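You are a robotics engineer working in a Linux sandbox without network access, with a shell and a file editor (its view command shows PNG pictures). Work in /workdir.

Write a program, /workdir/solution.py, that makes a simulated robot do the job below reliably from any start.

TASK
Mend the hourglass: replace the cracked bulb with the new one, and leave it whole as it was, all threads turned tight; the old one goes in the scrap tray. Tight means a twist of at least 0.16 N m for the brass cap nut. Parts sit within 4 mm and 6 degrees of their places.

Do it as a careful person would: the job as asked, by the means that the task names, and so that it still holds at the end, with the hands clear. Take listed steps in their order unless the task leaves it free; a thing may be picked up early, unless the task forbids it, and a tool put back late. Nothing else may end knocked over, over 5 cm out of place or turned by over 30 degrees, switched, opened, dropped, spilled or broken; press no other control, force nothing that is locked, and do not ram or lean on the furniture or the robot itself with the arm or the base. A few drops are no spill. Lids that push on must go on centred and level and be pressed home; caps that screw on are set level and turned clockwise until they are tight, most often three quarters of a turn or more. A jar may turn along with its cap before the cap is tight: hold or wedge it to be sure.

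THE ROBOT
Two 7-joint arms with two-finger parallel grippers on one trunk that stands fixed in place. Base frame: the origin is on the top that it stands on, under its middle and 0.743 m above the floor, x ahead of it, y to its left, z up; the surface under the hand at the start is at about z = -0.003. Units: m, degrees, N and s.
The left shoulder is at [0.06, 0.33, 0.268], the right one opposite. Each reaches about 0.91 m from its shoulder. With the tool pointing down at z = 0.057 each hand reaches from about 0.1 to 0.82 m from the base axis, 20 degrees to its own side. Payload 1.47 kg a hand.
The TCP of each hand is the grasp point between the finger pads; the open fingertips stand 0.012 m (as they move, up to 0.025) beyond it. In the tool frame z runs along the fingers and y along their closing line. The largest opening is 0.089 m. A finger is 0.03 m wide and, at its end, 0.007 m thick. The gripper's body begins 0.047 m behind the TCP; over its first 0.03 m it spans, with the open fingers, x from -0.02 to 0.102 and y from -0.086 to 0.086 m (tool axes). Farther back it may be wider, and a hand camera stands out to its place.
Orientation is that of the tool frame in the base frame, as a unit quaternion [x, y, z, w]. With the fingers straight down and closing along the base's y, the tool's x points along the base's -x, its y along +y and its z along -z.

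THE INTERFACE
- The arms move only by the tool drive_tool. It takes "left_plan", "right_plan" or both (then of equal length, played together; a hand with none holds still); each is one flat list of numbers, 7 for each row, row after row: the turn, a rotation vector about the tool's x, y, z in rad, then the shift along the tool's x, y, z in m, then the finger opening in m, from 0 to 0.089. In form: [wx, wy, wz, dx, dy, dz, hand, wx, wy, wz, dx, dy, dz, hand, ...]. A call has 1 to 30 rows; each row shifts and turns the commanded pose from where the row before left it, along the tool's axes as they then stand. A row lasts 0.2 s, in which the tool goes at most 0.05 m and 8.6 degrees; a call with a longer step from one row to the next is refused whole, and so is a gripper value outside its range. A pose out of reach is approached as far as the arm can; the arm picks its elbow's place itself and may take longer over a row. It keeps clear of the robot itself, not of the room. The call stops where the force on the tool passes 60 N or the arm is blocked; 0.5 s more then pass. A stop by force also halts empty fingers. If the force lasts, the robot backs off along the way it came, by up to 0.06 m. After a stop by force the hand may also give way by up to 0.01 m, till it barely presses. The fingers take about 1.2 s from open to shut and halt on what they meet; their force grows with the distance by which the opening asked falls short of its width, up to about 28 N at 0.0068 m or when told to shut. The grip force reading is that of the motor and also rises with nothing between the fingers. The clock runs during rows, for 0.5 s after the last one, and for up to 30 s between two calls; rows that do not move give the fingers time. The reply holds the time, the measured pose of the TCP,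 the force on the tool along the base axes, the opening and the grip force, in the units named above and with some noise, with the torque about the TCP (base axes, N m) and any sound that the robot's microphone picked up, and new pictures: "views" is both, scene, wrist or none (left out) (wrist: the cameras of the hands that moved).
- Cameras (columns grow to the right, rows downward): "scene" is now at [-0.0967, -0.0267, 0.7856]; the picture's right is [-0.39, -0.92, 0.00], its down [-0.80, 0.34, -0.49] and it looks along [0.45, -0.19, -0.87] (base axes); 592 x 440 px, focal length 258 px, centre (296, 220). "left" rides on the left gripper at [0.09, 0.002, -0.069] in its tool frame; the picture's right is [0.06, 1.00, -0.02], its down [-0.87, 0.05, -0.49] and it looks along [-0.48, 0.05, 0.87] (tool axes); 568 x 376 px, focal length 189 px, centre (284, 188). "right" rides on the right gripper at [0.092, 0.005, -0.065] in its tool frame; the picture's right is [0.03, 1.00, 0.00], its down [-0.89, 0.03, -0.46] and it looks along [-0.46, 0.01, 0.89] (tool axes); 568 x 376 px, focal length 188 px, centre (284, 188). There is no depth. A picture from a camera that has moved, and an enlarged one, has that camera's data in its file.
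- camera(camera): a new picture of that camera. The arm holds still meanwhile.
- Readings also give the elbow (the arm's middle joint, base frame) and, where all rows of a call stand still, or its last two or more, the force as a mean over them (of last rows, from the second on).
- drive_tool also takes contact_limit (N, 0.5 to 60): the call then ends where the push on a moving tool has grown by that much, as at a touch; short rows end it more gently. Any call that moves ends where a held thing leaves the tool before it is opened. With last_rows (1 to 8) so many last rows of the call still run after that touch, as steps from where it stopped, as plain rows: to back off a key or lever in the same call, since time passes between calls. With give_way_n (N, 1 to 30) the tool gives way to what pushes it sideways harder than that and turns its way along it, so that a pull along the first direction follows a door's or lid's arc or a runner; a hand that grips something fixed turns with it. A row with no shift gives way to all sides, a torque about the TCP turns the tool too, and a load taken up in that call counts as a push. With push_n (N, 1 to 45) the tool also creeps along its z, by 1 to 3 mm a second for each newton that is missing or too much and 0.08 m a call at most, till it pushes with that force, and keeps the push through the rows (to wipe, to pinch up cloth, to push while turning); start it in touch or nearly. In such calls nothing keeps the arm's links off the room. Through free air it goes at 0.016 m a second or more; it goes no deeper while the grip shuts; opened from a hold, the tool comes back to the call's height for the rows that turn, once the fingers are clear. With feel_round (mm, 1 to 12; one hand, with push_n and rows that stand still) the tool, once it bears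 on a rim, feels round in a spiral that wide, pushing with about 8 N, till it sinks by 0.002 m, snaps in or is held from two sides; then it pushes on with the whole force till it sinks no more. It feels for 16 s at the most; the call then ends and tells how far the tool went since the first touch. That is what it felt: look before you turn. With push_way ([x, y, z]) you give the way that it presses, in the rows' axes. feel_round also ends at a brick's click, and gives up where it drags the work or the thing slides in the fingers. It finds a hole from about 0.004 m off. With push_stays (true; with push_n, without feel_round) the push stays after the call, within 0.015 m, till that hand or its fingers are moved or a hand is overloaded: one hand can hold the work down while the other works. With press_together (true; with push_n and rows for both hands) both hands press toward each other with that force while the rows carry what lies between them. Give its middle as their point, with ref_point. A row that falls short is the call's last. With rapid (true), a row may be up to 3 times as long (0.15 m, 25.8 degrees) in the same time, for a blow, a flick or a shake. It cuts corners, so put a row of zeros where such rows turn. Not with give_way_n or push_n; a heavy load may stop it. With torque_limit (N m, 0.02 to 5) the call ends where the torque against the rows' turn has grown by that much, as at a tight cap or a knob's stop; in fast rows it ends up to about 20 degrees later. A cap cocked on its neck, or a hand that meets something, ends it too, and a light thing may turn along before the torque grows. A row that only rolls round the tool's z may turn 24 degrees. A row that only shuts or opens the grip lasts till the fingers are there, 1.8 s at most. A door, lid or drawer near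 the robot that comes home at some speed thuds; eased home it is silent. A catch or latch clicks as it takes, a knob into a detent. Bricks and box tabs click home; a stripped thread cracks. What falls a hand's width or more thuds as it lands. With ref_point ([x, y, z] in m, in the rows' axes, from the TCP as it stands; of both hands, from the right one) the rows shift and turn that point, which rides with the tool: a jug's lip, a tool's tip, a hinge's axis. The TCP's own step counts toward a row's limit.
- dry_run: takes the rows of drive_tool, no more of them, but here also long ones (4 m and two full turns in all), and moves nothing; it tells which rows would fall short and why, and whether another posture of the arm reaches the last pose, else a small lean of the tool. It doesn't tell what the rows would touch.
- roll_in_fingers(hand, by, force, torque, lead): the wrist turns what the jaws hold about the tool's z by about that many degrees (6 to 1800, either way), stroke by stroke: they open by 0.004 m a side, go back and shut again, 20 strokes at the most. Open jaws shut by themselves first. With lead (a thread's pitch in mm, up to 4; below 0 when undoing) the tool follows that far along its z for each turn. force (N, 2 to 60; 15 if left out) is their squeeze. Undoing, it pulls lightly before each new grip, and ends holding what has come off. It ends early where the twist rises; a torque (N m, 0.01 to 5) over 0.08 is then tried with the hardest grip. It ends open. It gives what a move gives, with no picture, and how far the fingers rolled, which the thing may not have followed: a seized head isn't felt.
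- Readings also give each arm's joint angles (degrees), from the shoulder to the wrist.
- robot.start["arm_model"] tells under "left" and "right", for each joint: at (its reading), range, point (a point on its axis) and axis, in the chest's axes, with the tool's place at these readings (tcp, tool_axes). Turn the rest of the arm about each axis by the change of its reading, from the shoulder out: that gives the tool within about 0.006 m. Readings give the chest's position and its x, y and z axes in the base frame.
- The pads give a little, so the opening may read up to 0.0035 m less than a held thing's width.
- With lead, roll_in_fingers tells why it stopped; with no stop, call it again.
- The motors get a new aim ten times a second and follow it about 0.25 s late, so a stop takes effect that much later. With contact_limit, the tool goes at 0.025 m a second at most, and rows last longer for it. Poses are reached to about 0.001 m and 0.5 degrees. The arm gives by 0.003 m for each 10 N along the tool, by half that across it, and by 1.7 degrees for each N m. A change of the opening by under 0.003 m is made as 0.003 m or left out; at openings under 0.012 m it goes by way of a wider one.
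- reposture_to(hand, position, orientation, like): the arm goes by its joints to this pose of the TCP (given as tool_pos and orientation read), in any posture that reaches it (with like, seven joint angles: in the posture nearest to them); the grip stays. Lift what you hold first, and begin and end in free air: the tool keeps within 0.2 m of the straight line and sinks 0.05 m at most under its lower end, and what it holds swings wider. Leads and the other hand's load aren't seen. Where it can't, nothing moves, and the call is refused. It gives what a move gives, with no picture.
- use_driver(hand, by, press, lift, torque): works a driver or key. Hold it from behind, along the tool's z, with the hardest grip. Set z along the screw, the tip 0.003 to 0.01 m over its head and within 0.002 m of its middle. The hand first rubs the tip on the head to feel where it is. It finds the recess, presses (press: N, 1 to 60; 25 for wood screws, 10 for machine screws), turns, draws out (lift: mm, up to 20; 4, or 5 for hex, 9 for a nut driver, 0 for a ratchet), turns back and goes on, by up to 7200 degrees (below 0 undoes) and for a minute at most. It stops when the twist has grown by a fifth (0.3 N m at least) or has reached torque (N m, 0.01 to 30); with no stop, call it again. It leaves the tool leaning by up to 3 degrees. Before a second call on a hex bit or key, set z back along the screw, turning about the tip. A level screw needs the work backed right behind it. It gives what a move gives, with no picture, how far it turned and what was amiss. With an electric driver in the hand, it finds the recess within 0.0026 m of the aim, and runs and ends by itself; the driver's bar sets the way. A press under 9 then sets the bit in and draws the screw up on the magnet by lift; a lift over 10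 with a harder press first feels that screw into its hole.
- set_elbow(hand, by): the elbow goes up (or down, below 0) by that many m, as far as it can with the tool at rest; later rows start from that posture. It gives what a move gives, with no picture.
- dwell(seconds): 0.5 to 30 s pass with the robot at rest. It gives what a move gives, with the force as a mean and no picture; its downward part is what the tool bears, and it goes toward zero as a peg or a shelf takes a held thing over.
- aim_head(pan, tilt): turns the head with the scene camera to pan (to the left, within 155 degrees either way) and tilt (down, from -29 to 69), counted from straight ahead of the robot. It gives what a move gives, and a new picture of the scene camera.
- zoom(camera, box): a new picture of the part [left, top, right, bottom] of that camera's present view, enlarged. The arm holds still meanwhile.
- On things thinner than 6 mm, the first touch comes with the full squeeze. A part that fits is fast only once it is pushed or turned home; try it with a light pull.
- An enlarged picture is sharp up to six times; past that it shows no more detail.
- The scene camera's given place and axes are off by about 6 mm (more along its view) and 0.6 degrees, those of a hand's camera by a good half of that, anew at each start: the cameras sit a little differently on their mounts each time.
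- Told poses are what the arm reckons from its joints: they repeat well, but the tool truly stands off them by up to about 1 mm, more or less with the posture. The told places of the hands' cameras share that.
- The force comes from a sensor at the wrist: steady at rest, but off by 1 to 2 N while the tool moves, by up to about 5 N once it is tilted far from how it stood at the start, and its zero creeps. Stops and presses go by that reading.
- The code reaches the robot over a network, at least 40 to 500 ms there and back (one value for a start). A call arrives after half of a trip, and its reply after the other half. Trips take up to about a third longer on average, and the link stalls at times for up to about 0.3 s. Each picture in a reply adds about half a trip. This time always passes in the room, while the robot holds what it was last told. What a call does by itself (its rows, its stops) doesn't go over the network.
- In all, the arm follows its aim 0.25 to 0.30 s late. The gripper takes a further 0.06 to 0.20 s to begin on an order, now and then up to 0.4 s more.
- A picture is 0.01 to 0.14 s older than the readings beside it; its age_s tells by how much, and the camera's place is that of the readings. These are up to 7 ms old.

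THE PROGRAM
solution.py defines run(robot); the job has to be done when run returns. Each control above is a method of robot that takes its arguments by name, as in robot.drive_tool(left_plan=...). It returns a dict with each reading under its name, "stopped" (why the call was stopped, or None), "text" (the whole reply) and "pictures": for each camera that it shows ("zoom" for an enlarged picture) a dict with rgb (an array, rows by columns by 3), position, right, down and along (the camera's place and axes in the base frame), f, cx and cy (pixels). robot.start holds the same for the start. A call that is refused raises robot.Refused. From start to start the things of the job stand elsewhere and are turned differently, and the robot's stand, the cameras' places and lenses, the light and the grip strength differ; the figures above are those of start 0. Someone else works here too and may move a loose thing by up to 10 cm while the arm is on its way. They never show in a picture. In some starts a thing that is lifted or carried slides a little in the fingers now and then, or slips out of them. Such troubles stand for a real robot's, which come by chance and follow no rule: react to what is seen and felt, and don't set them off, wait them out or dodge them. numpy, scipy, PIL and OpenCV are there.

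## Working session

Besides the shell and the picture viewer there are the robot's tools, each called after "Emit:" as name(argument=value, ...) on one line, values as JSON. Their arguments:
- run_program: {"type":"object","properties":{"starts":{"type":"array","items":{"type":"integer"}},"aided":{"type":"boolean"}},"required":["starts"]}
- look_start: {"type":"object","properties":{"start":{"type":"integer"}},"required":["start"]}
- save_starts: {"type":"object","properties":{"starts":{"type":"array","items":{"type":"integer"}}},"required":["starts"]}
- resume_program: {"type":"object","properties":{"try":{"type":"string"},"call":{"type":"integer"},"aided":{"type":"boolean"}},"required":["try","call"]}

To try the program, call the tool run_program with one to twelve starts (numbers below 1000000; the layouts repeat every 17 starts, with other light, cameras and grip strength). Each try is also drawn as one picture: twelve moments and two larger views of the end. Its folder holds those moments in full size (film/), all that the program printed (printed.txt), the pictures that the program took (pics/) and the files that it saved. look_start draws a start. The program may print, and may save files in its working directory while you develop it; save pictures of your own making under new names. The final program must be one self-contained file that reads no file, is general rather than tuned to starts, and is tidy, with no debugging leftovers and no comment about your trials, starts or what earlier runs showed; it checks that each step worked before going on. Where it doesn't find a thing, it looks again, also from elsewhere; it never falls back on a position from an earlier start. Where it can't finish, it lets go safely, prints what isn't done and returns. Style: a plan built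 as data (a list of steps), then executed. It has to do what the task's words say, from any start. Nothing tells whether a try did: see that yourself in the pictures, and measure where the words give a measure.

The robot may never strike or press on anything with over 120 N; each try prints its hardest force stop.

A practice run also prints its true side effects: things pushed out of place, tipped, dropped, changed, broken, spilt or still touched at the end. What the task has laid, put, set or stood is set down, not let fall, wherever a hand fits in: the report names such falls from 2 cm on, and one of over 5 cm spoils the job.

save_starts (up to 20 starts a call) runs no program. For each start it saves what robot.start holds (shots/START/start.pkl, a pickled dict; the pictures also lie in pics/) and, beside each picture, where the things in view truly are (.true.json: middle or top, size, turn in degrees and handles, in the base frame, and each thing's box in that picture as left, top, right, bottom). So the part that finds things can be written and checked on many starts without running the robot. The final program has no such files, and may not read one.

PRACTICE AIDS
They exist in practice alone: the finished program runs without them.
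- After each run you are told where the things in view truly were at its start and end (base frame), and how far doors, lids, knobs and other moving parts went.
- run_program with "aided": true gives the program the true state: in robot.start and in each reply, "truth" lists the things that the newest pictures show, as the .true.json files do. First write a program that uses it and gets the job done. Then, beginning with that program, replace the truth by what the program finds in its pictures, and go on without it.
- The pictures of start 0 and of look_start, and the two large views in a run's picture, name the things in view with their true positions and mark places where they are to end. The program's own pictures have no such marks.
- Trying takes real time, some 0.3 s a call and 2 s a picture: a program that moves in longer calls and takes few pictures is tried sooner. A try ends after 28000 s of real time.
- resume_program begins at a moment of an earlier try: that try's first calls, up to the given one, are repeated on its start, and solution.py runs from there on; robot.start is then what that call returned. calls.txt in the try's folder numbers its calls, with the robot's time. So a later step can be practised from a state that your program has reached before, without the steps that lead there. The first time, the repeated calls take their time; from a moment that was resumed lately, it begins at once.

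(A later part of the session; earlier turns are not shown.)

```bash
cd /workdir && cat dev/p1_geometry.py dev/p2_shapes.py dev/p4_things.py
```

```text
"""Mend the hourglass: take it apart, swap the cracked bulb for the new one and rebuild it.

One arm does the work and finds each part with its hand camera by fitting the part's outline;
the other arm holds the stand down while the nuts are tightened. Lengths are in metres and angles
in degrees. The plan is the list PLAN at the end of the file.
"""
from contextlib import suppress
from dataclasses import dataclass
from functools import cached_property
from itertools import product

import cv2
import numpy as np
from scipy.spatial.transform import Rotation

MM = 0.001
UP = np.array([0.0, 0.0, 1.0])


class Trouble(Exception):
    """A step did not work out."""


class FellShort(Trouble):
    """An arm did not get where it was sent."""


# ---------------------------------------------------------------- geometry

def wrap(angle, period=360.0):
    return (angle + period / 2) % period - period / 2


def heading(vector):
    return np.degrees(np.arctan2(vector[..., 1], vector[..., 0]))


def toward(angle):
    """Level unit vector(s) with the given heading(s)."""
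    a = np.radians(angle)
    return np.stack([np.cos(a), np.sin(a), np.zeros_like(a)], -1)


def apart(a, b):
    """Distance as seen from above."""
    return np.linalg.norm(np.asarray(a)[..., :2] - np.asarray(b)[..., :2], axis=-1)


def at_height(point, z):
    return np.array([point[0], point[1], z])


def turned(rotvec):
    return Rotation.from_rotvec(np.radians(rotvec)).as_matrix()


def turn_of(matrix):
    return np.degrees(Rotation.from_matrix(matrix).as_rotvec())


def tipped(yaw, tilt):
    """Axes of a thing whose top has sunk by an angle toward the heading yaw."""
    return turned(yaw * UP) @ turned([0, tilt, 0])


def downward(yaw, lean=0.0, bank=0.0):
    """Tool axes with the fingers down and the camera's side toward the heading yaw.

    A lean swings the fingertips toward that heading, and a bank swings them to the left of it.
    """
    return tipped(yaw, -lean) @ turned([180 + bank, 0, 0])


def grid(low, high, step, z):
    xs, ys = (np.arange(low[i], high[i] + step / 2, step) for i in (0, 1))
    return np.stack(np.meshgrid(xs, ys, [z], indexing='ij'), -1).reshape(-1, 3)


@dataclass
class Pose:
    """Where a thing is: the middle of its foot, its axes and its size against the nominal one."""
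    origin: np.ndarray
    axes: np.ndarray
    scale: float = 1.0

    @property
    def yaw(self):
        return heading(self.axes[:, 0])

    @property
    def tilt(self):
        return float(np.degrees(np.arccos(np.clip(self.axes[2, 2], -1, 1))))

    def point(self, local):
        return self.origin + self.scale * np.asarray(local) @ self.axes.T

    def shifted(self, local):
        return Pose(self.point(local), self.axes, self.scale)

    def carrying(self, local):
        return Pose(self.point(local.origin), self.axes @ local.axes, local.scale)

    def seen_from(self, frame):
        return Pose((self.origin - frame.origin) @ frame.axes, frame.axes.T @ self.axes, self.scale)

    def upright(self, height):
        return Pose(at_height(self.origin, height), turned(self.yaw * UP), self.scale)


# ---------------------------------------------------------------- shapes
# An outline is an array of edge bits. A bit is seen as an edge where one of its two faces is
# turned to the camera and the other away; a crease is also seen where both are turned to it.

POINT, TANGENT, FACE_A, FACE_B, CREASE = slice(0, 3), slice(3, 6), slice(6, 9), slice(9, 12), 12


def lathe(profile, count, creases=(), sides=()):
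    """Outline of a round thing from its (radius, height) profile in mm, foot first.

    Each inner corner of the profile makes a ring of bits. Each number in sides is a place along
    the profile (1.5 is halfway from corner 1 to corner 2) that gets bits for the flanks.
    """
    profile = np.array(profile, float) * MM
    angles = np.arange(count) * 360 / count
    out, around = toward(angles), toward(angles + 90)
    slants = np.diff(profile, axis=0)
    slants /= np.linalg.norm(slants, axis=1, keepdims=True)

    def facing(i, shift=0.0):
        return slants[i, 1] * toward(angles + shift) - slants[i, 0] * UP

    bits = [np.column_stack([r * out + z * UP, around, facing(i - 1), facing(i),
                             np.full(count, i in creases)])
            for i, (r, z) in enumerate(profile[1:-1], 1)]
    for side in sides:
        i = int(side)
        r, z = profile[i] + side % 1 * (profile[i + 1] - profile[i])
        bits.append(np.column_stack([r * out + z * UP, slants[i, 0] * out + slants[i, 1] * UP,
                                     facing(i, -180 / count), facing(i, 180 / count), np.zeros(count)]))
    return np.vstack(bits)


def wires(corners, count):
    """Outline of the straight edges through the corners (mm), seen from any side."""
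    corners = np.array(corners, float) * MM
    shares = np.linspace(0.1, 0.9, count)
    return np.array([[*(a + share * (b - a)), *(b - a) / np.linalg.norm(b - a), *UP, *-UP, 1]
                     for a, b in zip(corners, corners[1:]) for share in shares])


def oblong(length, width, height, count):
    signs = [(1, 1), (-1, 1), (-1, -1), (1, -1), (1, 1)]
    return wires([(x * length / 2, y * width / 2, height) for x, y in signs], count)


def copies(outline, places):
    return np.vstack([outline + np.pad(place, (0, 10)) for place in np.atleast_2d(places)])


POSTS = 0.052 * toward(np.array([0.0, 120.0, 240.0]))
STAND_RADIUS = 0.068
BASE_TOP, SOCKET_FLOOR, PLATE_SEAT, STUD_TOP = 0.027, 0.021, 0.159, 0.1775
PLATE_HEIGHT, KNOB_TOP, COLLAR_SEAT = 0.012, 0.032, 0.1265
LOWER_CHAMBER, UPPER_CHAMBER = 0.018, 0.097    # where the fingertips go on a bulb
PITCH = 0.9 * MM
THREAD = 4.5 * MM                      # a nut keeps to its thread at least this far over its seat

NUT = lathe([(0, 0), (3.2, 0), (9.8, 0), (9.8, 10.3), (6, 14.5), (3, 16), (0, 16.5)], 40,
            creases=[1, 2, 3], sides=[2.3, 2.7])
COLLAR = lathe([(9, 0), (18, 0), (18, 11), (8.7, 11), (8.7, 0)], 40, creases=[2, 3])
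PLUG = lathe([(0, 126.5), (8, 126.5), (8, 132.5), (6.8, 134.3), (0, 134.3)], 30, creases=[3])
GLASS = lathe([(0, 0), (16.5, 0), (16.5, 9), (22.5, 14), (25.7, 25), (25.2, 37), (19, 49), (3, 66), (19.5, 82),
               (25.2, 94), (26, 109), (24.3, 119), (17, 126.5)], 24, sides=np.arange(1.25, 12, 0.5))
SAND = lathe([(24.4, 20), (24.4, 33), (0, 33)], 30, creases=[1])
RIM = lathe([(0, 0), (68, 0), (68, 10), (66.3, 12), (0, 12)], 72, creases=[2, 3])
KNOB = lathe([(8, 18), (12, 22), (12, 29), (9.5, 32), (0, 32)], 24)
HOLE = lathe([(9, 12), (4.9, 12), (3.6, 11), (3.6, 0)], 20, creases=[1, 2])
BASE = lathe([(0, 0), (68, 0), (68, 25), (66, 27)], 60, creases=[2])
STUD = lathe([(3, 171), (3, 175.5), (1.85, 177.4), (0, 177.4)], 16, creases=[2], sides=[0.5])
LEDGE = lathe([(4, 155), (6.9, 157), (6.9, 159), (0, 159)], 24, creases=[2])
PILLAR = lathe([(5.3, 40), (5.3, 140)], 16, sides=[0.1, 0.2, 0.3, 0.7, 0.8, 0.9])


def fingertip(opening):
    """How far the fingertips stand beyond the TCP."""
    return float(np.interp(opening, [0.03, 0.04, 0.055, 0.07, 0.089], [0.0246, 0.024, 0.022, 0.0187, 0.0123]))


def finger_blocks(opening):
    """Corners of boxes, in the tool's frame, that enclose the fingers."""
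    tip, inner = fingertip(opening), opening / 2
    spans = [((-0.017, 0.017), (inner - 0.001, inner + 0.009), (tip - 0.04, tip + 0.001)),
             ((-0.012, 0.012), (inner + 0.002, inner + 0.017), (tip - 0.05, tip - 0.008)),
             ((-0.017, 0.017), (inner + 0.000, inner + 0.032), (tip - 0.085, tip - 0.042))]
    return [np.array([(x, side * y, z) for x in xs for y in ys for z in zs])
            for xs, ys, zs in spans for side in (-1, 1)]


# ---------------------------------------------------------------- things
# The room that a thing takes up is a set of upright cylinders: x, y, radius, bottom, top.
# A colour is a pair of bounds on the tint (see View.tint).

WOOD = (-0.15, -0.06, -0.9), (0.16, 0.06, 0.6)
WHITE = (0.2, -0.1, 0.1), (1.0, 0.35, 1.5)
STEEL = (0.4, -0.1, -0.8), (1.3, 0.35, 0.55)
GREEN = (0.25, -0.5, -1.6), (1.5, 0.1, 0.0)
TEAL = (0.7, -0.7, -1.3), (2.0, 0.0, 0.0)
PINK = (0.08, 0.03, -0.3), (0.8, 0.5, 0.78)
MILKY = (0.35, -0.2, 0.15), (1.1, 0.2, 1.2)
BRASS = (-3.0, -1.2, -2.5), (-0.35, -0.03, 0.3)
CORK = (-0.8, -0.25, -0.4), (-0.1, 0.25, 0.4)

WORK_AREA = (0.08, -0.6), (0.5, 0.65)
BACK_AREA = (0.44, -0.8), (0.74, 0.8)
MAST = np.array([(0.0, 0.0, 0.03, 0.0, 1.0), (0.0, 0.0, 0.06, -0.02, 0.05)])


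def placed(bulk, origins, yaws):
    """A set of cylinders, stood at each of the origins with that heading."""
    yaws = np.asarray(yaws, float)[..., None]
    centres = np.asarray(origins)[..., None, :] + bulk[:, :1] * toward(yaws) + bulk[:, 1:2] * toward(yaws + 90)
    return np.concatenate([centres[..., :2], bulk[:, 2:] + centres[..., 2:] * [0, 1, 1]], -1)


def drum(radius, top, bottom=0.0, at=(0.0, 0.0)):
    return np.array([(at[0], at[1], radius, bottom, top)])


def ball(point, radius):
    return drum(radius, point[2] + radius, point[2] - radius, point)


def gap(bodies, obstacles):
    """For each set of cylinders, the smallest gap to the obstacles."""
    a, b = bodies[..., None, :], obstacles
    level = apart(a, b) - a[..., 2] - b[:, 2]
    return np.maximum(level, np.maximum(a[..., 3] - b[:, 4], b[:, 3] - a[..., 4])).min((-1, -2))


def ring(radius, height, count=8):
    return radius * toward(np.arange(count) * 360 / count) + height * UP


@dataclass(eq=False)
class Thing:
    name: str
    outline: np.ndarray                # what is looked for from afar
    bulk: np.ndarray                   # the room that the hand leaves it
    detail: np.ndarray = None          # what is fitted from close by
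    core: np.ndarray = None            # the room that it truly takes, where that is less
    turns: tuple = (0,)                # headings to try when looking for it
    sizes: tuple = (1.0,)              # sizes to try, till its size is known
    tilts: tuple = (0,)                # how it may come to rest after a fall
    colours: tuple = ()                # pairs of a colour and the points that show it
    area: tuple = WORK_AREA            # where it may be
    step: float = 3 * MM               # spacing of the places to try
    sure: float = 0.15                 # the least match that counts as found
    width: float = 0.0                 # what the fingers close on
    grip: float = 0.0                  # height of the fingertips over its foot when they hold it
    seat: np.ndarray = None            # its place in the stand
    mounted: bool = False
    lost: bool = False                 # whether it may have left its noted pose
    rise: float = 0.0                  # how far a nut is screwed up from its seat
    pose: Pose = None

    @property
    def height(self):
        return self.bulk[:, 4].max()

    @property
    def extent(self):
        """How far it reaches from its middle."""
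        return max(self.height / 2, self.bulk[0, 2])

    @property
    def span(self):
        return self.width * self.pose.scale

    @property
    def askew(self):
        return self.pose.tilt > 8

    @property
    def middle(self):
        return self.pose.point(self.height / 2 * UP)

    @property
    def top(self):
        return at_height(self.middle, self.body(self.pose)[:, 4].max())

    @property
    def bottom(self):
        return at_height(self.middle, self.pose.point(self.outline[:, POINT])[:, 2].min())

    @property
    def grasp(self):
        return self.grasp_at(self.grip)

    def grasp_at(self, grip):
        """Where the TCP is when the fingers hold it from above, that far from its foot."""
        pinch = self.pose.point((grip + 0.01) * UP)
        return at_height(pinch, max(pinch[2] - 0.01 * self.pose.scale, self.bottom[2] + 2 * MM) + fingertip(self.span))

    def body(self, pose, exact=False):
        """The room that it takes up in a pose."""
        if pose.tilt > 30:
            return np.vstack([ball(pose.point(share * self.height * UP), self.bulk[0, 2]) for share in (0.2, 0.5, 0.8)])
        bulk = self.core if exact and self.core is not None else self.bulk
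        return placed(bulk * pose.scale, pose.origin, pose.yaw)

    def resting(self, axes):
        """Its pose with these axes when it rests on the origin, with its middle right above."""
        pose = Pose(np.zeros(3), axes, self.pose.scale).shifted(-self.height / 2 * UP)
        return Pose(pose.origin - pose.point(self.outline[:, POINT])[:, 2].min() * UP, axes, pose.scale)


def make_leaflet():
    face = [(0, -205, 259), (-94, -205, 0), (-94, 205, 0), (0, 205, 259), (0, -205, 259)]
    paper = np.array([(0.094 * (up - 1), y, 0.259 * up)
                      for up in (0.1, 0.35, 0.6, 0.85) for y in np.linspace(-0.18, 0.18, 6)])
    before = np.array([(-0.112, y, 0.0) for y in np.linspace(-0.19, 0.19, 12)])
    bulk = [drum(0.028, top, at=(x, y)) for y in np.linspace(-0.21, 0.21, 12)
            for x, top in ((-0.072, 0.12), (-0.035, 0.21), (0.0, 0.265), (0.06, 0.16))]
    core = [drum(0.05, 0.259 * (up + 1 / 8), at=(0.05 + 0.094 * (up - 1), y))
            for y in np.linspace(-0.18, 0.18, 10) for up in np.arange(8) / 8]
    return Thing('leaflet', wires(face, 14), np.vstack(bulk), core=np.vstack(core), turns=range(-32, 33, 4),
                 sizes=(0.95, 1, 1.05, 1.1), colours=[(WHITE, paper), (WOOD, before)], area=BACK_AREA, step=0.012,
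                 sure=0.13)


def make_plant():
    pot = lathe([(0, 0), (40, 0), (48, 90), (0, 90)], 24, creases=[2], sides=[1.3, 1.7])
    return Thing('plant', pot, drum(0.125, 0.3), colours=[(TEAL, np.vstack([ring(0.025, 0.02), ring(0.03, 0.06)]))],
                 area=BACK_AREA, step=0.012, sure=0.06)


def make_tray():
    bulk = np.vstack([drum(0.078, 0.035, at=(x, 0)) for x in (-0.04, 0.04)])
    core = np.vstack([*(drum(0.025, 4 * MM, at=place) for place in grid((-0.07, -0.035), (0.07, 0.035), 0.035, 0)),
                      *(drum(5 * MM, 0.033, at=place) for place in oblong(178, 114, 32, 10))])
    return Thing('scrap tray', oblong(178, 114, 32, 8), bulk, core=core, turns=range(0, 180, 8), sizes=(0.95, 1.05),
                 colours=[(STEEL, grid((-0.06, -0.03), (0.06, 0.03), 0.06, 0.025))], step=0.012, sure=0.25)


def make_cork_rest():
    core = np.vstack([drum(0.02, 0.016, at=place) for place in around(np.zeros(3), 0.021, 0.021)])
    return Thing('cork rest', oblong(80, 80, 16, 6), drum(0.055, 0.018), core=core, turns=range(0, 90, 10),
                 sizes=(0.95, 1.05), colours=[(CORK, ring(0.03, 0.016)), (WOOD, ring(0.075, 0.0))], step=0.006,
                 sure=0.12)


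def make_stand():
    core = np.vstack([drum(STAND_RADIUS, BASE_TOP), *(drum(6 * MM, STUD_TOP, at=post) for post in POSTS)])
    return Thing('stand', np.vstack([BASE, copies(RIM, PLATE_SEAT * UP)]), drum(STAND_RADIUS, STUD_TOP), core=core,
                 sizes=(0.94, 1, 1.06), colours=[(GREEN, ring(0.055, 0.02, 12)), (WOOD, ring(0.1, 0.0))],
                 step=0.006, sure=0.06)


def make_bulb(name, cracked):
    sand, upper = ring(0.014, 0.022, 6), ring(0.014, 0.105, 6)
    colours = [(MILKY, sand), (MILKY, upper)] if cracked else [(PINK, sand), (WOOD, ring(0.06, 0.0))]
    return Thing(name, np.vstack([GLASS, PLUG, SAND]), drum(0.027, 0.135), PLUG, sizes=(0.96, 1.04),
                 tilts=(0, 12, 75, 90, 108), colours=colours, step=0.006, sure=0.07, width=0.051,
                 grip=UPPER_CHAMBER, seat=SOCKET_FLOOR * UP, mounted=cracked)


def make_collar():
    return Thing('cork collar', COLLAR, drum(0.018, 0.011), COLLAR, tilts=(0, 22), width=0.036, grip=0.0025,
                 seat=(SOCKET_FLOOR + COLLAR_SEAT) * UP, mounted=True)


def make_plate():
    core = np.vstack([drum(STAND_RADIUS, PLATE_HEIGHT), drum(0.012, KNOB_TOP)])
    return Thing('top plate', np.vstack([RIM, KNOB]), drum(STAND_RADIUS, KNOB_TOP),
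                 np.vstack([RIM, KNOB, copies(HOLE, POSTS)]), core, tilts=(0, 12, 161, 180), step=0.006,
                 width=0.024, grip=PLATE_HEIGHT + 0.003, seat=PLATE_SEAT * UP, mounted=True)


def make_nut(name, post):
    return Thing(name, NUT, drum(0.01, 0.0165), NUT, tilts=(0, 90, 137, 180), colours=[(BRASS, ring(0.004, 0.008, 4))],
                 sure=0.1, width=0.0196, grip=0.002, seat=post + (PLATE_SEAT + PLATE_HEIGHT) * UP, mounted=True)
```

```bash
cd /workdir && cat dev/p6_bench.py
```

```text
# ---------------------------------------------------------------- finding and handling things

NUT_NAMES = 'first cap nut', 'second cap nut', 'third cap nut'
LOOK_HEIGHT = 0.075
STAND_ROOM = 0.16                      # kept free around the stand, which creeps while its nuts are turned


class Bench:
    """The two arms and what is known of the table."""

    def __init__(self, robot):
        self.link = Link(robot)
        self.worker, self.helper = Arm(self.link, 'left'), Arm(self.link, 'right')
        self.stand, self.tray, self.plate, self.collar = make_stand(), make_tray(), make_plate(), make_collar()
        self.old_bulb, self.new_bulb = make_bulb('cracked bulb', True), make_bulb('new bulb', False)
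        self.nuts = [make_nut(name, post) for name, post in zip(NUT_NAMES, POSTS)]
        self.parts = [*self.nuts, self.plate, self.collar, self.old_bulb, self.new_bulb]
        self.on_table = [make_leaflet(), self.tray, self.stand, self.new_bulb, make_cork_rest(), make_plant()]
        self.things = {thing.name: thing for thing in self.on_table + self.parts}
        self.table = -3 * MM
        self.fixtures = MAST
        self.overview = []             # views of the whole table
        self.home = None               # where the stand was found
        self.way_out = []              # the helper's way back from the stand

    # ---- room

    @property
    def hourglass(self):
        return [self.stand, *(part for part in self.parts if part.mounted)]

    def bodies(self, besides=(), exact=False):
        known = [thing for thing in self.things.values() if thing.pose and not thing.lost]
        return np.vstack([self.fixtures, *(thing.body(thing.pose, exact) for thing in known
                                           if thing not in (*besides, self.worker.load))])

    def obstacles(self, besides=(), exact=False):
        """What the working hand has to keep clear of."""
        return np.vstack([self.bodies(besides, exact), self.helper.body, *self.worker.barred,
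                          drum(0.085, 0.6, at=self.worker.shoulder)])

    def bare(self, points):
        return np.any([view.shows(WOOD, points)[0] for view in self.overview], axis=0)

    def twist_room(self, point, besides=()):
        """For each of the TWISTS, the room that the working hand has at a point."""
        return self.worker.room(point, TWISTS, self.obstacles(besides))

    def free_twists(self, point, besides=(), clearance=CLEARANCE):
        room = self.twist_room(point, besides)
        return TWISTS[room >= min(clearance, room.max() - 3 * MM)]

    def best_twist(self, room, liking=0.0):
        return TWISTS[np.argmax(np.minimum(room, 0.04) - 5e-5 * np.abs(TWISTS - liking))]

    def go(self, point, twist):
        if not self.worker.load:
            self.straighten()
        self.worker.travel(point, twist, self.obstacles())

    def straighten(self):
        self.worker.straighten(self.bodies())

    def look_from(self, point, twist, *subject):
        """A picture from a place, or from as near to it as the hand gets."""
        arm = self.worker
        with suppress(Trouble):
            self.go(point + max(FOLDED + 0.02 - apart(point, arm.shoulder), 0) * toward(arm.azimuth(point)), twist)
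        return arm.view(*subject)

    def place_stand(self, pose):
        """Note where the stand is, with all that is mounted in it, and what it looks like now."""
        self.stand.pose = pose
        for part in self.hourglass[1:]:
            part.pose = pose.shifted(part.seat + part.rise * UP)
        if self.plate.mounted:
            bare_post = np.vstack([STUD, copies(HOLE, self.plate.seat)])
            self.stand.outline = np.vstack([BASE, copies(RIM, self.plate.seat)])
            self.stand.detail = np.vstack([copies(self.plate.outline, self.plate.seat), *(
                copies(NUT, nut.seat + nut.rise * UP) if nut.mounted else copies(bare_post, post)
                for nut, post in zip(self.nuts, POSTS))])
        else:
            self.stand.outline = BASE
            self.stand.detail = np.vstack([BASE, copies(np.vstack([STUD, LEDGE, PILLAR]), POSTS)])

    def note(self, thing, pose):
        if thing is self.stand:
            self.place_stand(pose)
        else:
            thing.pose = pose

    # ---- finding

    def spot(self, thing, views, places, strictness=1.0):
        """Pick a thing out in wide views, at one of the places; tells whether it was there."""
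        taken = np.vstack([self.bodies(self.hourglass if thing is self.stand else [thing, self.old_bulb]),
                           self.worker.body[:1], self.helper.body[:1]])
        places = places[gap(placed(drum(0.012, 0.01), places, 0), taken) > 0]
        guess = (thing.pose or Pose(np.zeros(3), np.eye(3))).upright(self.table)
        sizes = np.array(thing.sizes) / guess.scale
        pose, score = search(views, thing.outline, guess, places, thing.step, thing.turns, sizes, thing.colours)
        found = score > strictness * thing.sure
        if found:
            self.note(thing, pose)
        return found

    def views_from(self, point, count, points, margin):
        """Pictures of the points from a place above them, with the hand's camera on as many sides."""
        arm = self.worker
        places = point + np.arange(0, max(0.3 - point[2], MM), 0.02)[:, None] * UP
        rooms = np.array([np.median(self.twist_room(place)) for place in places])
        point = places[np.argmax(rooms >= min(CLEARANCE, rooms.max() - 3 * MM))]
        free = self.free_twists(point)
        cameras = point + 0.09 * toward(arm.azimuth(point) + free) + 0.07 * UP
        sights = np.linspace(at_height(point, points[:, 2].max()), cameras, 20)[4:]
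        hidden = gap(placed(drum(0.01, 0.0), sights, 0), self.bodies()).min(0) < 0
        choices = [[np.abs(wrap(free - first - 360 * k / count)).argmin() for k in range(count)] for first in free]
        choice = min(choices, key=lambda i: np.linalg.norm(toward(free[i]).sum(0)) + hidden[i].sum()
                     + 0.001 * abs(free[i[0]] - arm.twist) + 0.002 * np.abs(free[i]).max())
        twists = sorted(free[choice], reverse=bool(arm.twist > free[choice].mean()))
        return [self.look_from(point, twist, points, margin) for twist in twists]

    def lookouts(self, middle):
        """Two places and twists, far apart, from which the hand's camera looks at a point from aside."""
        arm = self.worker
        offsets, sides = np.array(list(product((0.05, 0.11, 0.17, 0.25), range(0, 360, 15)))).T
        points = middle + offsets[:, None] * toward(sides)
        twists = np.clip(arm.twist_for(points, sides), TWISTS[0], TWISTS[-1])
        radii = apart(points, arm.shoulder)
        wants = [0.24 - radii, radii - arm.reach(middle[2]) + 0.03, 0.07 - arm.room(points, twists, self.obstacles()),
                 (0.25 - apart(points, self.helper.shoulder)) / 3]
        effort = np.abs(offsets - 0.11) + 1e-4 * np.abs(twists) + 10 * np.maximum(wants, 0).sum(0)
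        pairs = effort + effort[:, None] + 0.001 * np.maximum(120 - np.abs(wrap(sides - sides[:, None])), 0)
        chosen = sorted(np.unravel_index(pairs.argmin(), pairs.shape), key=lambda i: abs(twists[i] - arm.twist))
        return [(points[i], twists[i]) for i in chosen]

    def wide_views(self, middle):
        """Two pictures of the table around a point, from high above."""
        self.worker.rise(0.25)
        self.worker.opening = 0.088
        return [self.look_from(*lookout) for lookout in self.lookouts(at_height(middle, self.table + 0.3))]

    def seek(self, thing, reach):
        """Look for a thing that stands on the table within reach of where it was."""
        middle = at_height(thing.pose.origin, self.table)
        return self.spot(thing, self.wide_views(middle), around(middle, reach, thing.step))

    def match(self, thing, views, margin, any_turn=False):
        """Fit a thing that lies within a margin of its noted pose; gives the pose and the match."""
        pose, keyed = thing.pose, thing in (self.stand, self.plate)
        lopsided = thing is self.stand and len({nut.mounted for nut in self.nuts}) > 1
        sweep = (180 if lopsided else 60) if any_turn else 28
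        pose, _ = search(views, thing.detail, pose, around(pose.origin, margin, 2 * MM), 2 * MM,
                         range(-sweep, sweep + 1, 4) if keyed else (0,))
        pose, _ = search(views, thing.detail, pose, around(pose.origin, 3 * MM, MM), MM,
                         range(-3, 4) if keyed else (0,))
        return fit(views, thing.detail, pose, z=2 * MM * (len(views) > 1), yaw=2.0 * keyed)

    def measure(self, thing, margin=0.012, any_turn=False):
        """The exact pose of a thing from two close views, or None where it isn't about as noted."""
        self.place_stand(self.stand.pose)
        self.worker.opening = max(self.worker.opening, 0.05)
        views = self.views_from(at_height(thing.top, self.skyline(thing) + LOOK_HEIGHT), 2,
                                thing.pose.point(thing.detail[:, POINT]), margin)
        pose, score = self.match(thing, views, margin, any_turn)
        return pose if score > 0.33 else None

    def glance(self, thing, margin):
        """The pose of a thing as the hand's camera sees it from where it is, or None."""
        pose, score = self.match(thing, [self.worker.view(thing.pose.point(thing.detail[:, POINT]), margin)], margin)
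        return pose if score > 0.25 else None

    def slide(self):
        """Note how the load has slid down and turned in the fingers; gives how far down."""
        arm, thing = self.worker, self.worker.load
        shifts = np.arange(max(thing.grip - thing.height, -0.024), 4 * MM, MM)[:, None] * UP
        noted, keyed = thing.pose, thing is self.plate
        view = arm.view(np.vstack(noted.point(thing.detail[:, POINT]) + shifts[[0, -1], None]), 5 * MM)
        pose, _ = search([view], thing.detail, noted, noted.origin + shifts, MM, range(-16, 17) if keyed else (0,))
        pose, score = fit([view], thing.detail, pose, xy=0.6 * MM, z=2 * MM, tilt=1.5, yaw=2.0 * keyed)
        if score < 0.3:
            return 0.0
        slide, turn = noted.origin[2] - pose.origin[2], wrap(noted.yaw - pose.yaw)
        arm.held = Pose(arm.held.origin + slide * UP, turned(turn * UP) @ arm.held.axes, noted.scale)
        arm.track_load()
        return slide

    def confirm(self, thing, any_turn=False):
        """Tell whether a thing stands about where it is noted, and note its exact pose."""
        pose = self.measure(thing, 0.02 if thing is self.stand else 0.012, any_turn)
        if pose:
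            self.note(thing, pose.upright(thing.pose.origin[2]))
        return pose is not None

    def find_stand(self):
        stand = self.stand
        if not (self.confirm(stand)
                or any(self.seek(stand, reach) and self.confirm(stand, True) for reach in (0.13, 0.13, 0.35))):
            raise Trouble('the stand is nowhere to be seen')

    # ---- handling

    def skyline(self, thing, origin=None):
        """The height over which the fingertips are clear of a thing and of a frame around it."""
        framed = apart(thing.pose.origin if origin is None else origin, self.stand.pose.origin) < STAND_RADIUS
        return max(other.top[2] for other in [thing, *(self.hourglass if framed else ())])

    def frame_twist(self):
        """A twist at which the open fingers fit between the pillars."""
        arm, point = self.worker, self.stand.pose.point(0.14 * UP)
        twists = arm.twist_for(point, self.stand.pose.yaw + np.array([60, 180, 300]))
        twists = twists[np.abs(twists) <= TWISTS[-1]]
        room = arm.room(point, twists, self.obstacles(self.hourglass))
        return twists[np.argmax(np.minimum(room, 0.04) - 5e-5 * np.abs(twists))]

    def reach_for(self, thing, twist):
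        """Bring the open fingers down around a thing."""
        arm = self.worker
        goal = arm.pose_for(thing.grasp, twist)
        self.go(at_height(goal.origin, self.skyline(thing) + 0.032), twist)
        arm.settle(Pose(at_height(goal.origin, arm.position[2]), goal.axes))
        whole = self.stand if thing.mounted and self.plate.mounted else thing
        seen = self.glance(whole, 6 * MM)
        if not seen or apart(seen.origin, whole.pose.origin) > 4 * MM:
            raise Trouble(f'the {thing.name} is no longer where it was seen')
        if arm.creep(goal.origin[2], 3, 4 * MM) and arm.position[2] > goal.origin[2] + 1.5 * MM:
            if not thing.mounted:
                arm.bar(goal)
            raise Trouble(f'something is in the way of the fingers at the {thing.name}')
        arm.settle(goal)

    def pick(self, thing, twist=None):
        """Take a thing whose pose is known, and lift it clear of its place."""
        arm = self.worker
        framed = self.skyline(thing) > thing.top[2]
        arm.opening = thing.span + SLACK
        if twist is None:
            besides = self.hourglass if thing.mounted else [thing]
            twist = self.frame_twist() if framed else self.best_twist(self.twist_room(thing.grasp, besides))
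        self.reach_for(thing, twist)
        arm.close_on(thing)
        if thing is self.plate:
            view = arm.view(thing.pose.point(thing.detail[:, POINT]), 5 * MM)
            places = around(thing.pose.origin, 2 * MM, MM)
            pose, _ = search([view], thing.detail, thing.pose, places, MM, range(-16, 17))
            thing.pose = Pose(thing.pose.origin, fit([view], thing.detail, pose, yaw=2.0)[0].axes, pose.scale)
        arm.lift(thing, 0.021)

    def lower(self, origin, twist, above, push=2.5):
        """Carry the load over a place and let it down till it bears; gives how far over the place."""
        arm = self.worker
        axes = arm.pose_for(origin, twist).axes
        goal = Pose(origin - axes @ arm.held.origin, axes)
        if apart(arm.position, goal.origin) < 8 * MM:
            arm.rise(goal.origin[2] + above)
        self.go(goal.origin + above * UP, arm.twist_for(goal.origin, goal.yaw))
        near = Pose(goal.origin + min(above, 0.035) * UP, axes)
        if above <= 0.035 or not arm.creep(near.origin[2], 3, 5 * MM):
            arm.settle(near)
            arm.creep(goal.origin[2] - 0.012, push, 1.5 * MM)
        over = arm.position[2] - goal.origin[2]
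        return over - self.slide() if over > 2 * MM else over

    def leave(self, thing):
        """Open the fingers and draw them up clear of a thing."""
        self.worker.let_go()
        self.worker.rise(self.skyline(thing) + 0.04)

    def set_down(self, origin, besides=()):
        arm, thing = self.worker, self.worker.load
        twist = self.best_twist(self.twist_room(origin + arm.held.origin[2] * UP, besides))
        if not -7 * MM < self.lower(origin, twist, 0.02) < (0.025 if thing.lost else 0.011):
            self.fixtures, thing.lost = np.vstack([self.fixtures, drum(0.02, 0.02, at=origin)]), True
            raise Trouble(f'the {thing.name} finds no level footing')
        arm.let_go()
        thing.pose = thing.pose.upright(origin[2])
        self.leave(thing)

    def free_places(self, radius, height):
        """Places on bare table with room for a thing and for the hand at a height over it, best first."""
        arm, obstacles = self.worker, self.obstacles()
        places = grid(*WORK_AREA, 0.015, self.table)
        places = places[np.abs(apart(places, arm.shoulder) - 0.43) < 0.16]
        places = places[self.bare(places[:, None] + ring(radius + 0.02, 0.0, 12)).mean(1) > 0.8]
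        if not len(places):
            raise Trouble('there is no bare table in reach')
        room = np.array([arm.room(places + height * UP, twist, obstacles) for twist in TWISTS[::4]])
        wants = [max(0.06 - radius, 0.03) - gap(placed(drum(radius, height), places, 0), obstacles),
                 np.maximum(CLEARANCE - room, 0).mean(0) / 2, 0.02 - room.max(0),
                 STAND_ROOM - apart(places, self.stand.pose.origin),
                 (0.22 - apart(places, MAST[0])) / 2, 0.25 - apart(places, self.helper.shoulder)]
        return places[np.argsort(apart(places, self.stand.pose.origin) + 20 * np.maximum(wants, 0).sum(0))]

    def touch(self, point):
        """The height at which the shut fingers meet a surface that is near a point."""
        arm = self.worker
        arm.play(arm.fingers(0.0))
        self.go(point + 0.045 * UP, self.best_twist(self.twist_room(point + 0.045 * UP), arm.twist))
        if not arm.creep(point[2] + 0.006, 2, 2 * MM):
            raise Trouble('the fingers meet nothing where a surface was seen')
        height = arm.position[2] - fingertip(0.0)
        arm.rise(point[2] + 0.05)
        return height
```

```bash
cd /workdir && sed -n 1,330p dev/p8_steps.py
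```

```text
# ---------------------------------------------------------------- getting ready

NO_WAY = 10.0                          # the awkwardness of a place where there may be no table


def survey(bench):
    """Find everything on the table roughly, with both hands' cameras and the head's."""
    arms = sorted((bench.worker, bench.helper), key=lambda arm: abs(arm.position[1]))
    for arm in arms:
        arm.rise(CEILING)
        arm.reposture(LOOKOUT)
    bench.overview = [bench.link.scene_view(), *(arm.view() for arm in arms)]
    for swing, strictness in ((0, 1.5), (40, 1.0), (20, 0.5)):
        for arm in arms if swing else ():
            arm.reposture(LOOKOUT + swing * np.eye(7)[0])
            bench.overview.append(arm.view())
            arm.reposture(LOOKOUT)
        for thing in bench.things.values():
            thing.pose = None
        if all([bench.spot(thing, bench.overview, grid(*thing.area, thing.step, bench.table), strictness)
                for thing in bench.on_table]):
            break
    for thing in (bench.stand, bench.new_bulb, bench.tray):
        if not thing.pose:
            raise Trouble(f'the {thing.name} is nowhere to be seen')
    strips = grid((0.2, -0.9), (0.5, 0.9), 0.02, bench.table).reshape(16, -1, 3)
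    table = strips[0, bench.bare(strips).mean(0) > 0.4, 1]
    walls = [drum(5.0, 2.0, at=(0.2, y)) for y in (table.min(initial=-0.4) - 5.1, table.max(initial=0.4) + 5.1)]
    bench.fixtures = np.vstack([MAST, *walls])


def move_efforts(bench, places, arm, other):
    """For each place, how awkward it is to bring the stand there and to have an arm work on it."""
    start = bench.stand.pose.origin
    way = start + np.array([0, 1 / 3, 2 / 3, 1])[:, None, None] * (places - start)
    spacing = gap(placed(bench.stand.bulk, way, 0), bench.bodies(bench.hourglass))
    radius, distance = apart(places, arm.shoulder), apart(places, start)
    wants = [0.25 - apart(places, other.shoulder), 0.27 - radius, radius - arm.reach(0.31) + 0.04,
             0.205 - apart(places, MAST[0]), 3 * (np.minimum(spacing[0], 0.04) - spacing.min(0))]
    unknown = (distance > STAND_RADIUS + 0.04) & ~bench.bare(places)
    beyond = apart(places, np.clip(places[:, :2], *WORK_AREA)) > 0
    return distance + 0.05 * (distance > MM) + 5 * np.maximum(wants, 0).sum(0) + NO_WAY * (unknown | beyond)


def work_place(bench, arm, other):
    """The nearest place for the stand at which an arm has room to work, and how awkward that is."""
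    places = around(bench.stand.pose.origin, 0.17, 0.01)
    effort = move_efforts(bench, places, arm, other)
    stretch = sum(max(abs(apart(thing.pose.origin, arm.shoulder) - 0.42) - 0.22, 0)
                  for thing in (bench.new_bulb, bench.tray))
    return places[effort.argmin()], effort.min() + 20 * stretch + 0.1 * apart(bench.tray.pose.origin, arm.shoulder)


def choose_arms(bench):
    """Give the work to the arm that is better placed, and fold the other one out of its way."""
    pair = bench.worker, bench.helper
    bench.worker, bench.helper = min(pair, pair[::-1], key=lambda arms: work_place(bench, *arms)[1])
    helper = bench.helper
    work = np.vstack([drum(0.17, 0.7, at=thing.pose.origin) for thing in (bench.stand, bench.new_bulb, bench.tray)])

    def hindrance(joints):
        crowding = np.maximum(0.15 - gap(helper.chain.body(joints)[:, None], work), 0)
        return (helper.room_on_way(joints, bench.bodies()) < 0.02) + (crowding ** 2).sum() + 2e-5 * np.abs(joints).sum()

    helper.rest = min((np.array([turn, -20, swing - turn, 100, 0, 100, 0.0])
                       for turn in (0, 60, 115) for swing in (0, -25, -50)), key=hindrance)
    helper.reposture(helper.rest)


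def calibrate(bench):
    """Find the stand's size and pose exactly, and with them how the hand's camera is mounted."""
    arm, stand, plate = bench.worker, bench.stand, bench.plate
    if not (bench.seek(stand, 0.13) or bench.seek(stand, 0.35)):
        raise Trouble('the stand is nowhere to be seen')
    arm.mount_error = np.zeros(6)
    views = bench.views_from(stand.top + LOOK_HEIGHT * UP, 4, stand.pose.point(stand.detail[:, POINT]), 0.012)
    rough, poses = stand.pose, []
    places, sizes = around(rough.origin, 0.024, 2 * MM), np.arange(0.9, 1.11, 0.015) / rough.scale
    for view in views:
        stand.pose, _ = search([view], copies(plate.outline, plate.seat), rough, places, 2 * MM, sizes=sizes)
        poses.append(bench.match(stand, [view], 2 * MM, any_turn=True)[0])
    slopes = np.vstack([np.hstack([np.eye(3), -view.tool.axes[:, :2]]) for view in views] + [0.15 * np.eye(5)[3:]])
    tops = [pose.point(STUD_TOP * UP) for pose in poses]
    solution = np.linalg.lstsq(slopes, np.concatenate([*tops, (0, 0)]), rcond=None)[0]
    for view in views:
        view.correct([*solution[3:], 0, 0, 0, 0])
    yaw = heading(toward(3 * np.array([pose.yaw for pose in poses])).sum(0)) / 3
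    pose = Pose(solution[:3], turned(yaw * UP), np.mean([pose.scale for pose in poses])).shifted(-STUD_TOP * UP)
    pose, score = fit(views, stand.detail, pose, z=8 * MM, yaw=2, scale=0.03, mount=(3 * MM, 3 * MM, 0, 0.4, 0.4, 0.4))
    bench.place_stand(pose)
    if score < 0.35:
        raise Trouble('the top of the hourglass does not show clearly')

    knob = plate.top
    top = bench.touch(knob)
    table = bench.touch(at_height(bench.free_places(0.02, fingertip(0.0))[0], pose.origin[2] + top - knob[2]))
    scale = (top - table) / (PLATE_SEAT + KNOB_TOP)
    if abs(scale - pose.scale) > 0.05:
        raise Trouble('the hourglass does not feel as tall as it looks')
    camera = np.mean([(view.origin - knob) @ view.tool.axes for view in views], axis=0)
    arm.mount_error = views[0].error + np.pad((scale / pose.scale - 1) * camera + (knob[2] - top) * UP, (0, 3))
    bench.table, bench.home = table, Pose(at_height(pose.origin, table), pose.axes, scale)
    for thing in (stand, *bench.parts):
        thing.sizes = (scale,)
    for thing in bench.on_table:
        thing.pose = thing.pose and thing.pose.upright(table)
    bench.place_stand(bench.home)


def shift_stand(bench, goal):
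    """Carry the whole hourglass to a pose by its knob or, where the grip does not bear it, slide it there."""
    arm, stand, plate = bench.worker, bench.stand, bench.plate
    height = 0.02
    drift = np.zeros(3)                # how far from its aim it comes down, as the hand sags under it
    for leeway in np.array([2.5, 3, 3.5, 3.5, 5, 10]) * MM:
        way, turn = goal.origin - drift - stand.pose.origin, wrap(goal.yaw - stand.pose.yaw)
        if apart(goal.origin, stand.pose.origin) < leeway and abs(turn) < 3:
            return
        arm.opening = plate.span + SLACK
        there = TWISTS + arm.azimuth(plate.grasp) + turn - arm.azimuth(plate.grasp + way)
        room = np.minimum(bench.twist_room(plate.grasp, bench.hourglass),
                          arm.room(plate.grasp + way, there, bench.obstacles(bench.hourglass)))
        askew = np.abs(toward(TWISTS + arm.azimuth(plate.grasp)) @ way)
        bench.reach_for(plate, bench.best_twist(np.minimum(room, 0.02) - 0.1 * askew - (np.abs(there) > TWISTS[-1])))
        arm.close_on(plate)
        start, held = arm.tool, stand.pose.seen_from(arm.tool)
        for share, lift, step in ((0, height, 4 * MM), (1, height, 8 * MM), (1, 0.0, 2 * MM)):
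            hand = Pose(start.origin + share * way + lift * UP, turned(share * turn * UP) @ start.axes)
            if arm.play(arm.rows_through(arm.line(hand, step))):
                break
        if not arm.pinches(plate):
            height = 0.4 * height
        bench.place_stand(arm.tool.carrying(held).upright(bench.table))
        aimed = stand.pose.origin
        bench.leave(plate)
        bench.find_stand()
        drift += 0.7 * np.clip(stand.pose.origin - aimed - drift, -0.01, 0.01)
    raise Trouble('the stand does not stay where it is put')


def make_room(bench):
    """Where the stand is too close to the robot for the hand to turn over it, move it out."""
    pose = bench.stand.pose
    if apart(work_place(bench, bench.worker, bench.helper)[0], pose.origin) > MM:
        bench.seek(bench.new_bulb, 0.13)
        bench.find_stand()
        shift_stand(bench, Pose(work_place(bench, bench.worker, bench.helper)[0], pose.axes, pose.scale))


def put_back(bench):
    bench.find_stand()
    shift_stand(bench, bench.home)


# ---------------------------------------------------------------- nuts

SNUG, TIGHT, FIRM = 0.09, 0.17, 0.24   # torques in N m
LEAN = 50                              # how far from upright the hand that holds the stand leans
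PECKS = np.vstack([np.zeros(3), ring(1.5 * MM, 0.0, 6)])


def stroke_range(bench, nut):
    """The widest range of twists through which the hand can turn over a nut's post."""
    grasp = bench.stand.pose.point(nut.seat) + (nut.grip + fingertip(nut.span)) * UP
    for clearance in np.linspace(CLEARANCE, 5 * MM, 6):
        free = bench.free_twists(grasp, bench.hourglass, clearance)
        run = max(np.split(free, np.flatnonzero(np.diff(free) > 9) + 1), key=len)
        if np.ptp(run) > 85:
            break
    if np.ptp(run) < 30:
        raise Trouble(f'the hand has no room to turn the {nut.name}')
    return run[0], run[-1]


def stroke(bench, nut, start, end, rate=ROW_ROLL, **options):
    """Grip a nut anew at one twist and turn it to another; tells whether the torque stopped it."""
    arm = bench.worker
    if arm.opening == 0.0:
        arm.play(arm.fingers(nut.span + SLACK) + arm.roll(start - arm.twist))
        seen = bench.glance(bench.stand, 0.01)
        if not seen:
            raise Trouble('the stand is no longer where it was seen')
        if apart(seen.point(nut.seat), arm.position) < SLACK / 2:    # the nut is still between the fingers
            bench.place_stand(seen)
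            arm.settle(arm.pose_for(at_height(0.6 * nut.grasp + 0.4 * arm.position, nut.grasp[2]), start))
    start = arm.twist
    stopped = arm.play(arm.fingers(0.0) + arm.roll(end - start, max((end - start) / 360 * PITCH, -nut.rise), rate),
                       **options)
    if not arm.pinches(nut):
        nut.mounted, nut.lost = False, True
        raise Trouble(f'the fingers lost the {nut.name}')
    nut.rise = float(np.clip(nut.rise + (arm.twist - start) / 360 * PITCH, 0, THREAD))
    bench.place_stand(bench.stand.pose)
    return 'torque' in (stopped or '')


def is_threaded(arm):
    """Tell by a light pull whether the nut in the fingers is on its thread."""
    return arm.creep(arm.position[2] + 0.012, 2.5, MM)


def carry_nut(arm, nut):
    """Note that a nut has come up off its stud with the fingers."""
    nut.pose = nut.pose.upright(nut.pose.origin[2] + arm.position[2] - nut.grasp[2])
    arm.carry(nut)


def reach_for_nut(bench, nut, sweep):
    """Bring the fingers around a nut on its stud, ready for a stroke by an angle; gives the stroke's two twists."""
    bench.worker.opening = nut.span + SLACK
    low, high = stroke_range(bench, nut)
    start, end = (low + high + np.sign([-sweep, sweep]) * min(abs(sweep), 0.8 * (high - low))) / 2
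    bench.go(nut.grasp + 0.04 * UP, start)
    seen = bench.glance(bench.stand, 0.02)
    if not seen:
        bench.find_stand()
        raise Trouble('the stand is no longer where it was seen')
    bench.place_stand(seen)
    bench.reach_for(nut, start)
    return start, end


def loosen_nut(bench, nut):
    """Undo a nut by a little. Where the stand turns along, the other hand holds it for the next try."""
    start, end = reach_for_nut(bench, nut, 40)
    before = bench.stand.pose.yaw
    stroke(bench, nut, start, end)
    bench.leave(nut)
    bench.find_stand()
    if wrap(bench.stand.pose.yaw - before) > 0.6 * (end - start):
        hold_stand(bench)
        raise Trouble(f'the stand turns along with the {nut.name}')


def take_off_nut(bench, nut):
    arm = bench.worker
    if not is_mounted(bench, nut):
        return
    bench.find_stand()
    arm.opening = nut.span + SLACK
    low, high = stroke_range(bench, nut)
    bench.reach_for(nut, low)
    for _ in range(int(3600 / (high - low))):
        stroke(bench, nut, low, high)
        if nut.rise > THREAD * 0.6 and not is_threaded(arm):
            carry_nut(arm, nut)
            return lay_aside(bench)
    raise Trouble(f'the {nut.name} does not come off')


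def start_nut(bench, nut):
    """Set a nut on its stud and turn it till the thread takes it."""
    arm = bench.worker
    bench.pick(nut)
    low, high = stroke_range(bench, nut)
    for peck in PECKS:
        if -3 * MM < bench.lower(bench.stand.pose.point(nut.seat) + THREAD * UP + peck, high, 0.017) < 5 * MM:
            arm.play([arm.row(shift=(0, 0, MM))] + arm.roll(low - high, (low - high) / 360 * PITCH))
            if is_threaded(arm):
                arm.load, nut.mounted, nut.rise = None, True, THREAD - PITCH / 2
                return bench.place_stand(bench.stand.pose)
    raise Trouble(f'the {nut.name} does not take the thread')


def put_on_nut(bench, nut):
    """Run a nut part of the way down its stud, well short of where it could take the stand along."""
    arm = bench.worker
    bench.find_stand()
    mounted = is_mounted(bench, nut)
    arm.opening = nut.span + SLACK
    low, high = stroke_range(bench, nut)
    if mounted:
        bench.reach_for(nut, high)
        arm.close_on(nut)
    else:
        start_nut(bench, nut)
    for _ in range(int(np.ceil((nut.rise - THREAD / 2) / PITCH * 360 / (high - low)))):
        stroke(bench, nut, high, low, torque_limit=SNUG)
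    if not is_threaded(arm):
        carry_nut(arm, nut)
        raise Trouble(f'the {nut.name} does not stay on the thread')
    bench.leave(nut)


def screw_down_nut(bench, nut):
    start, end = reach_for_nut(bench, nut, -240)
    for _ in range(int(2400 / (start - end))):
        if stroke(bench, nut, start, end, 12, torque_limit=SNUG):
            bench.leave(nut)
            return check_seated(bench, nut)
    raise Trouble(f'the {nut.name} does not run down')


def hold_poses(bench, pose):
    """Ways for the helper to lean its fingertips on the base of the stand in that pose, best first."""
    helper, worker = bench.helper, bench.worker
    worker.opening = bench.nuts[0].span + SLACK
    grasps = [pose.point(nut.seat) + (nut.grip + fingertip(nut.span)) * UP for nut in bench.nuts]
    things = bench.bodies(bench.hourglass)
    fixed = np.vstack([things, worker.body[:-5]])
    crowd = np.vstack([things, drum(STAND_RADIUS * pose.scale, bench.plate.top[2], at=pose.origin)])
    options = []
    for middle, aside, side in product((60, 180, 300), range(-56, 57, 16), (-90, 90)):
        out = pose.yaw + middle + aside
        along, across = -np.sin(np.radians(LEAN)) * toward(out) - np.cos(np.radians(LEAN)) * UP, toward(out + side)
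        axes = np.column_stack([across, np.cross(along, across), along])
        near = pose.point(0.05 * toward(middle) + BASE_TOP * UP) + 0.013 * UP - fingertip(0) * along
        way = [Pose(near + 0.05 * toward(out) + rise * UP, axes) for rise in (0.22, 0.03)] + [Pose(near, axes)]
        swing = helper.azimuth(near - 0.25 * along) * helper.chain.spindles[0, 2]
        seeds = [np.array([swing, 0, 0, 140, bend, 55, roll]) for bend in (-55, 0, 55) for roll in range(-120, 121, 60)]
        nearest = max(seeds, key=lambda seed: (helper.chain.forward(seed)[0].axes * axes).sum())
        low = helper.chain.solve(way[-1], nearest)
        high = None if low is None else helper.chain.solve(way[0], low)
        if high is None or low[3] > 168 or abs(low[2]) > 60:
            continue
        body = helper.chain.body(low)[3:]
        room = min(gap(body, fixed), gap(body[-6:], helper.body[:1]), helper.room_on_way(high, crowd),
                   *(np.percentile(worker.room(grasp, TWISTS, body), 65) for grasp in grasps))
        if room > CLEARANCE / 2:
            options.append((min(room, 0.06) - 2e-4 * abs(aside) - 2e-3 * max(low[3] - 155, 0), high, way))
    return [option[1:] for option in sorted(options, key=lambda option: -option[0])]


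def turn_to_helper(bench):
    """Turn the stand, and move it if need be, till the helper can get at its base."""
    pose = bench.stand.pose
    places = around(pose.origin, 0.09, 0.03)
    efforts = move_efforts(bench, places, bench.worker, bench.helper)
    for place, turn in product(places[np.argsort(efforts)[:min(14, np.sum(efforts < NO_WAY))]], (30, -30, 60)):
        goal = Pose(place, turned(turn * UP) @ pose.axes, pose.scale)
```

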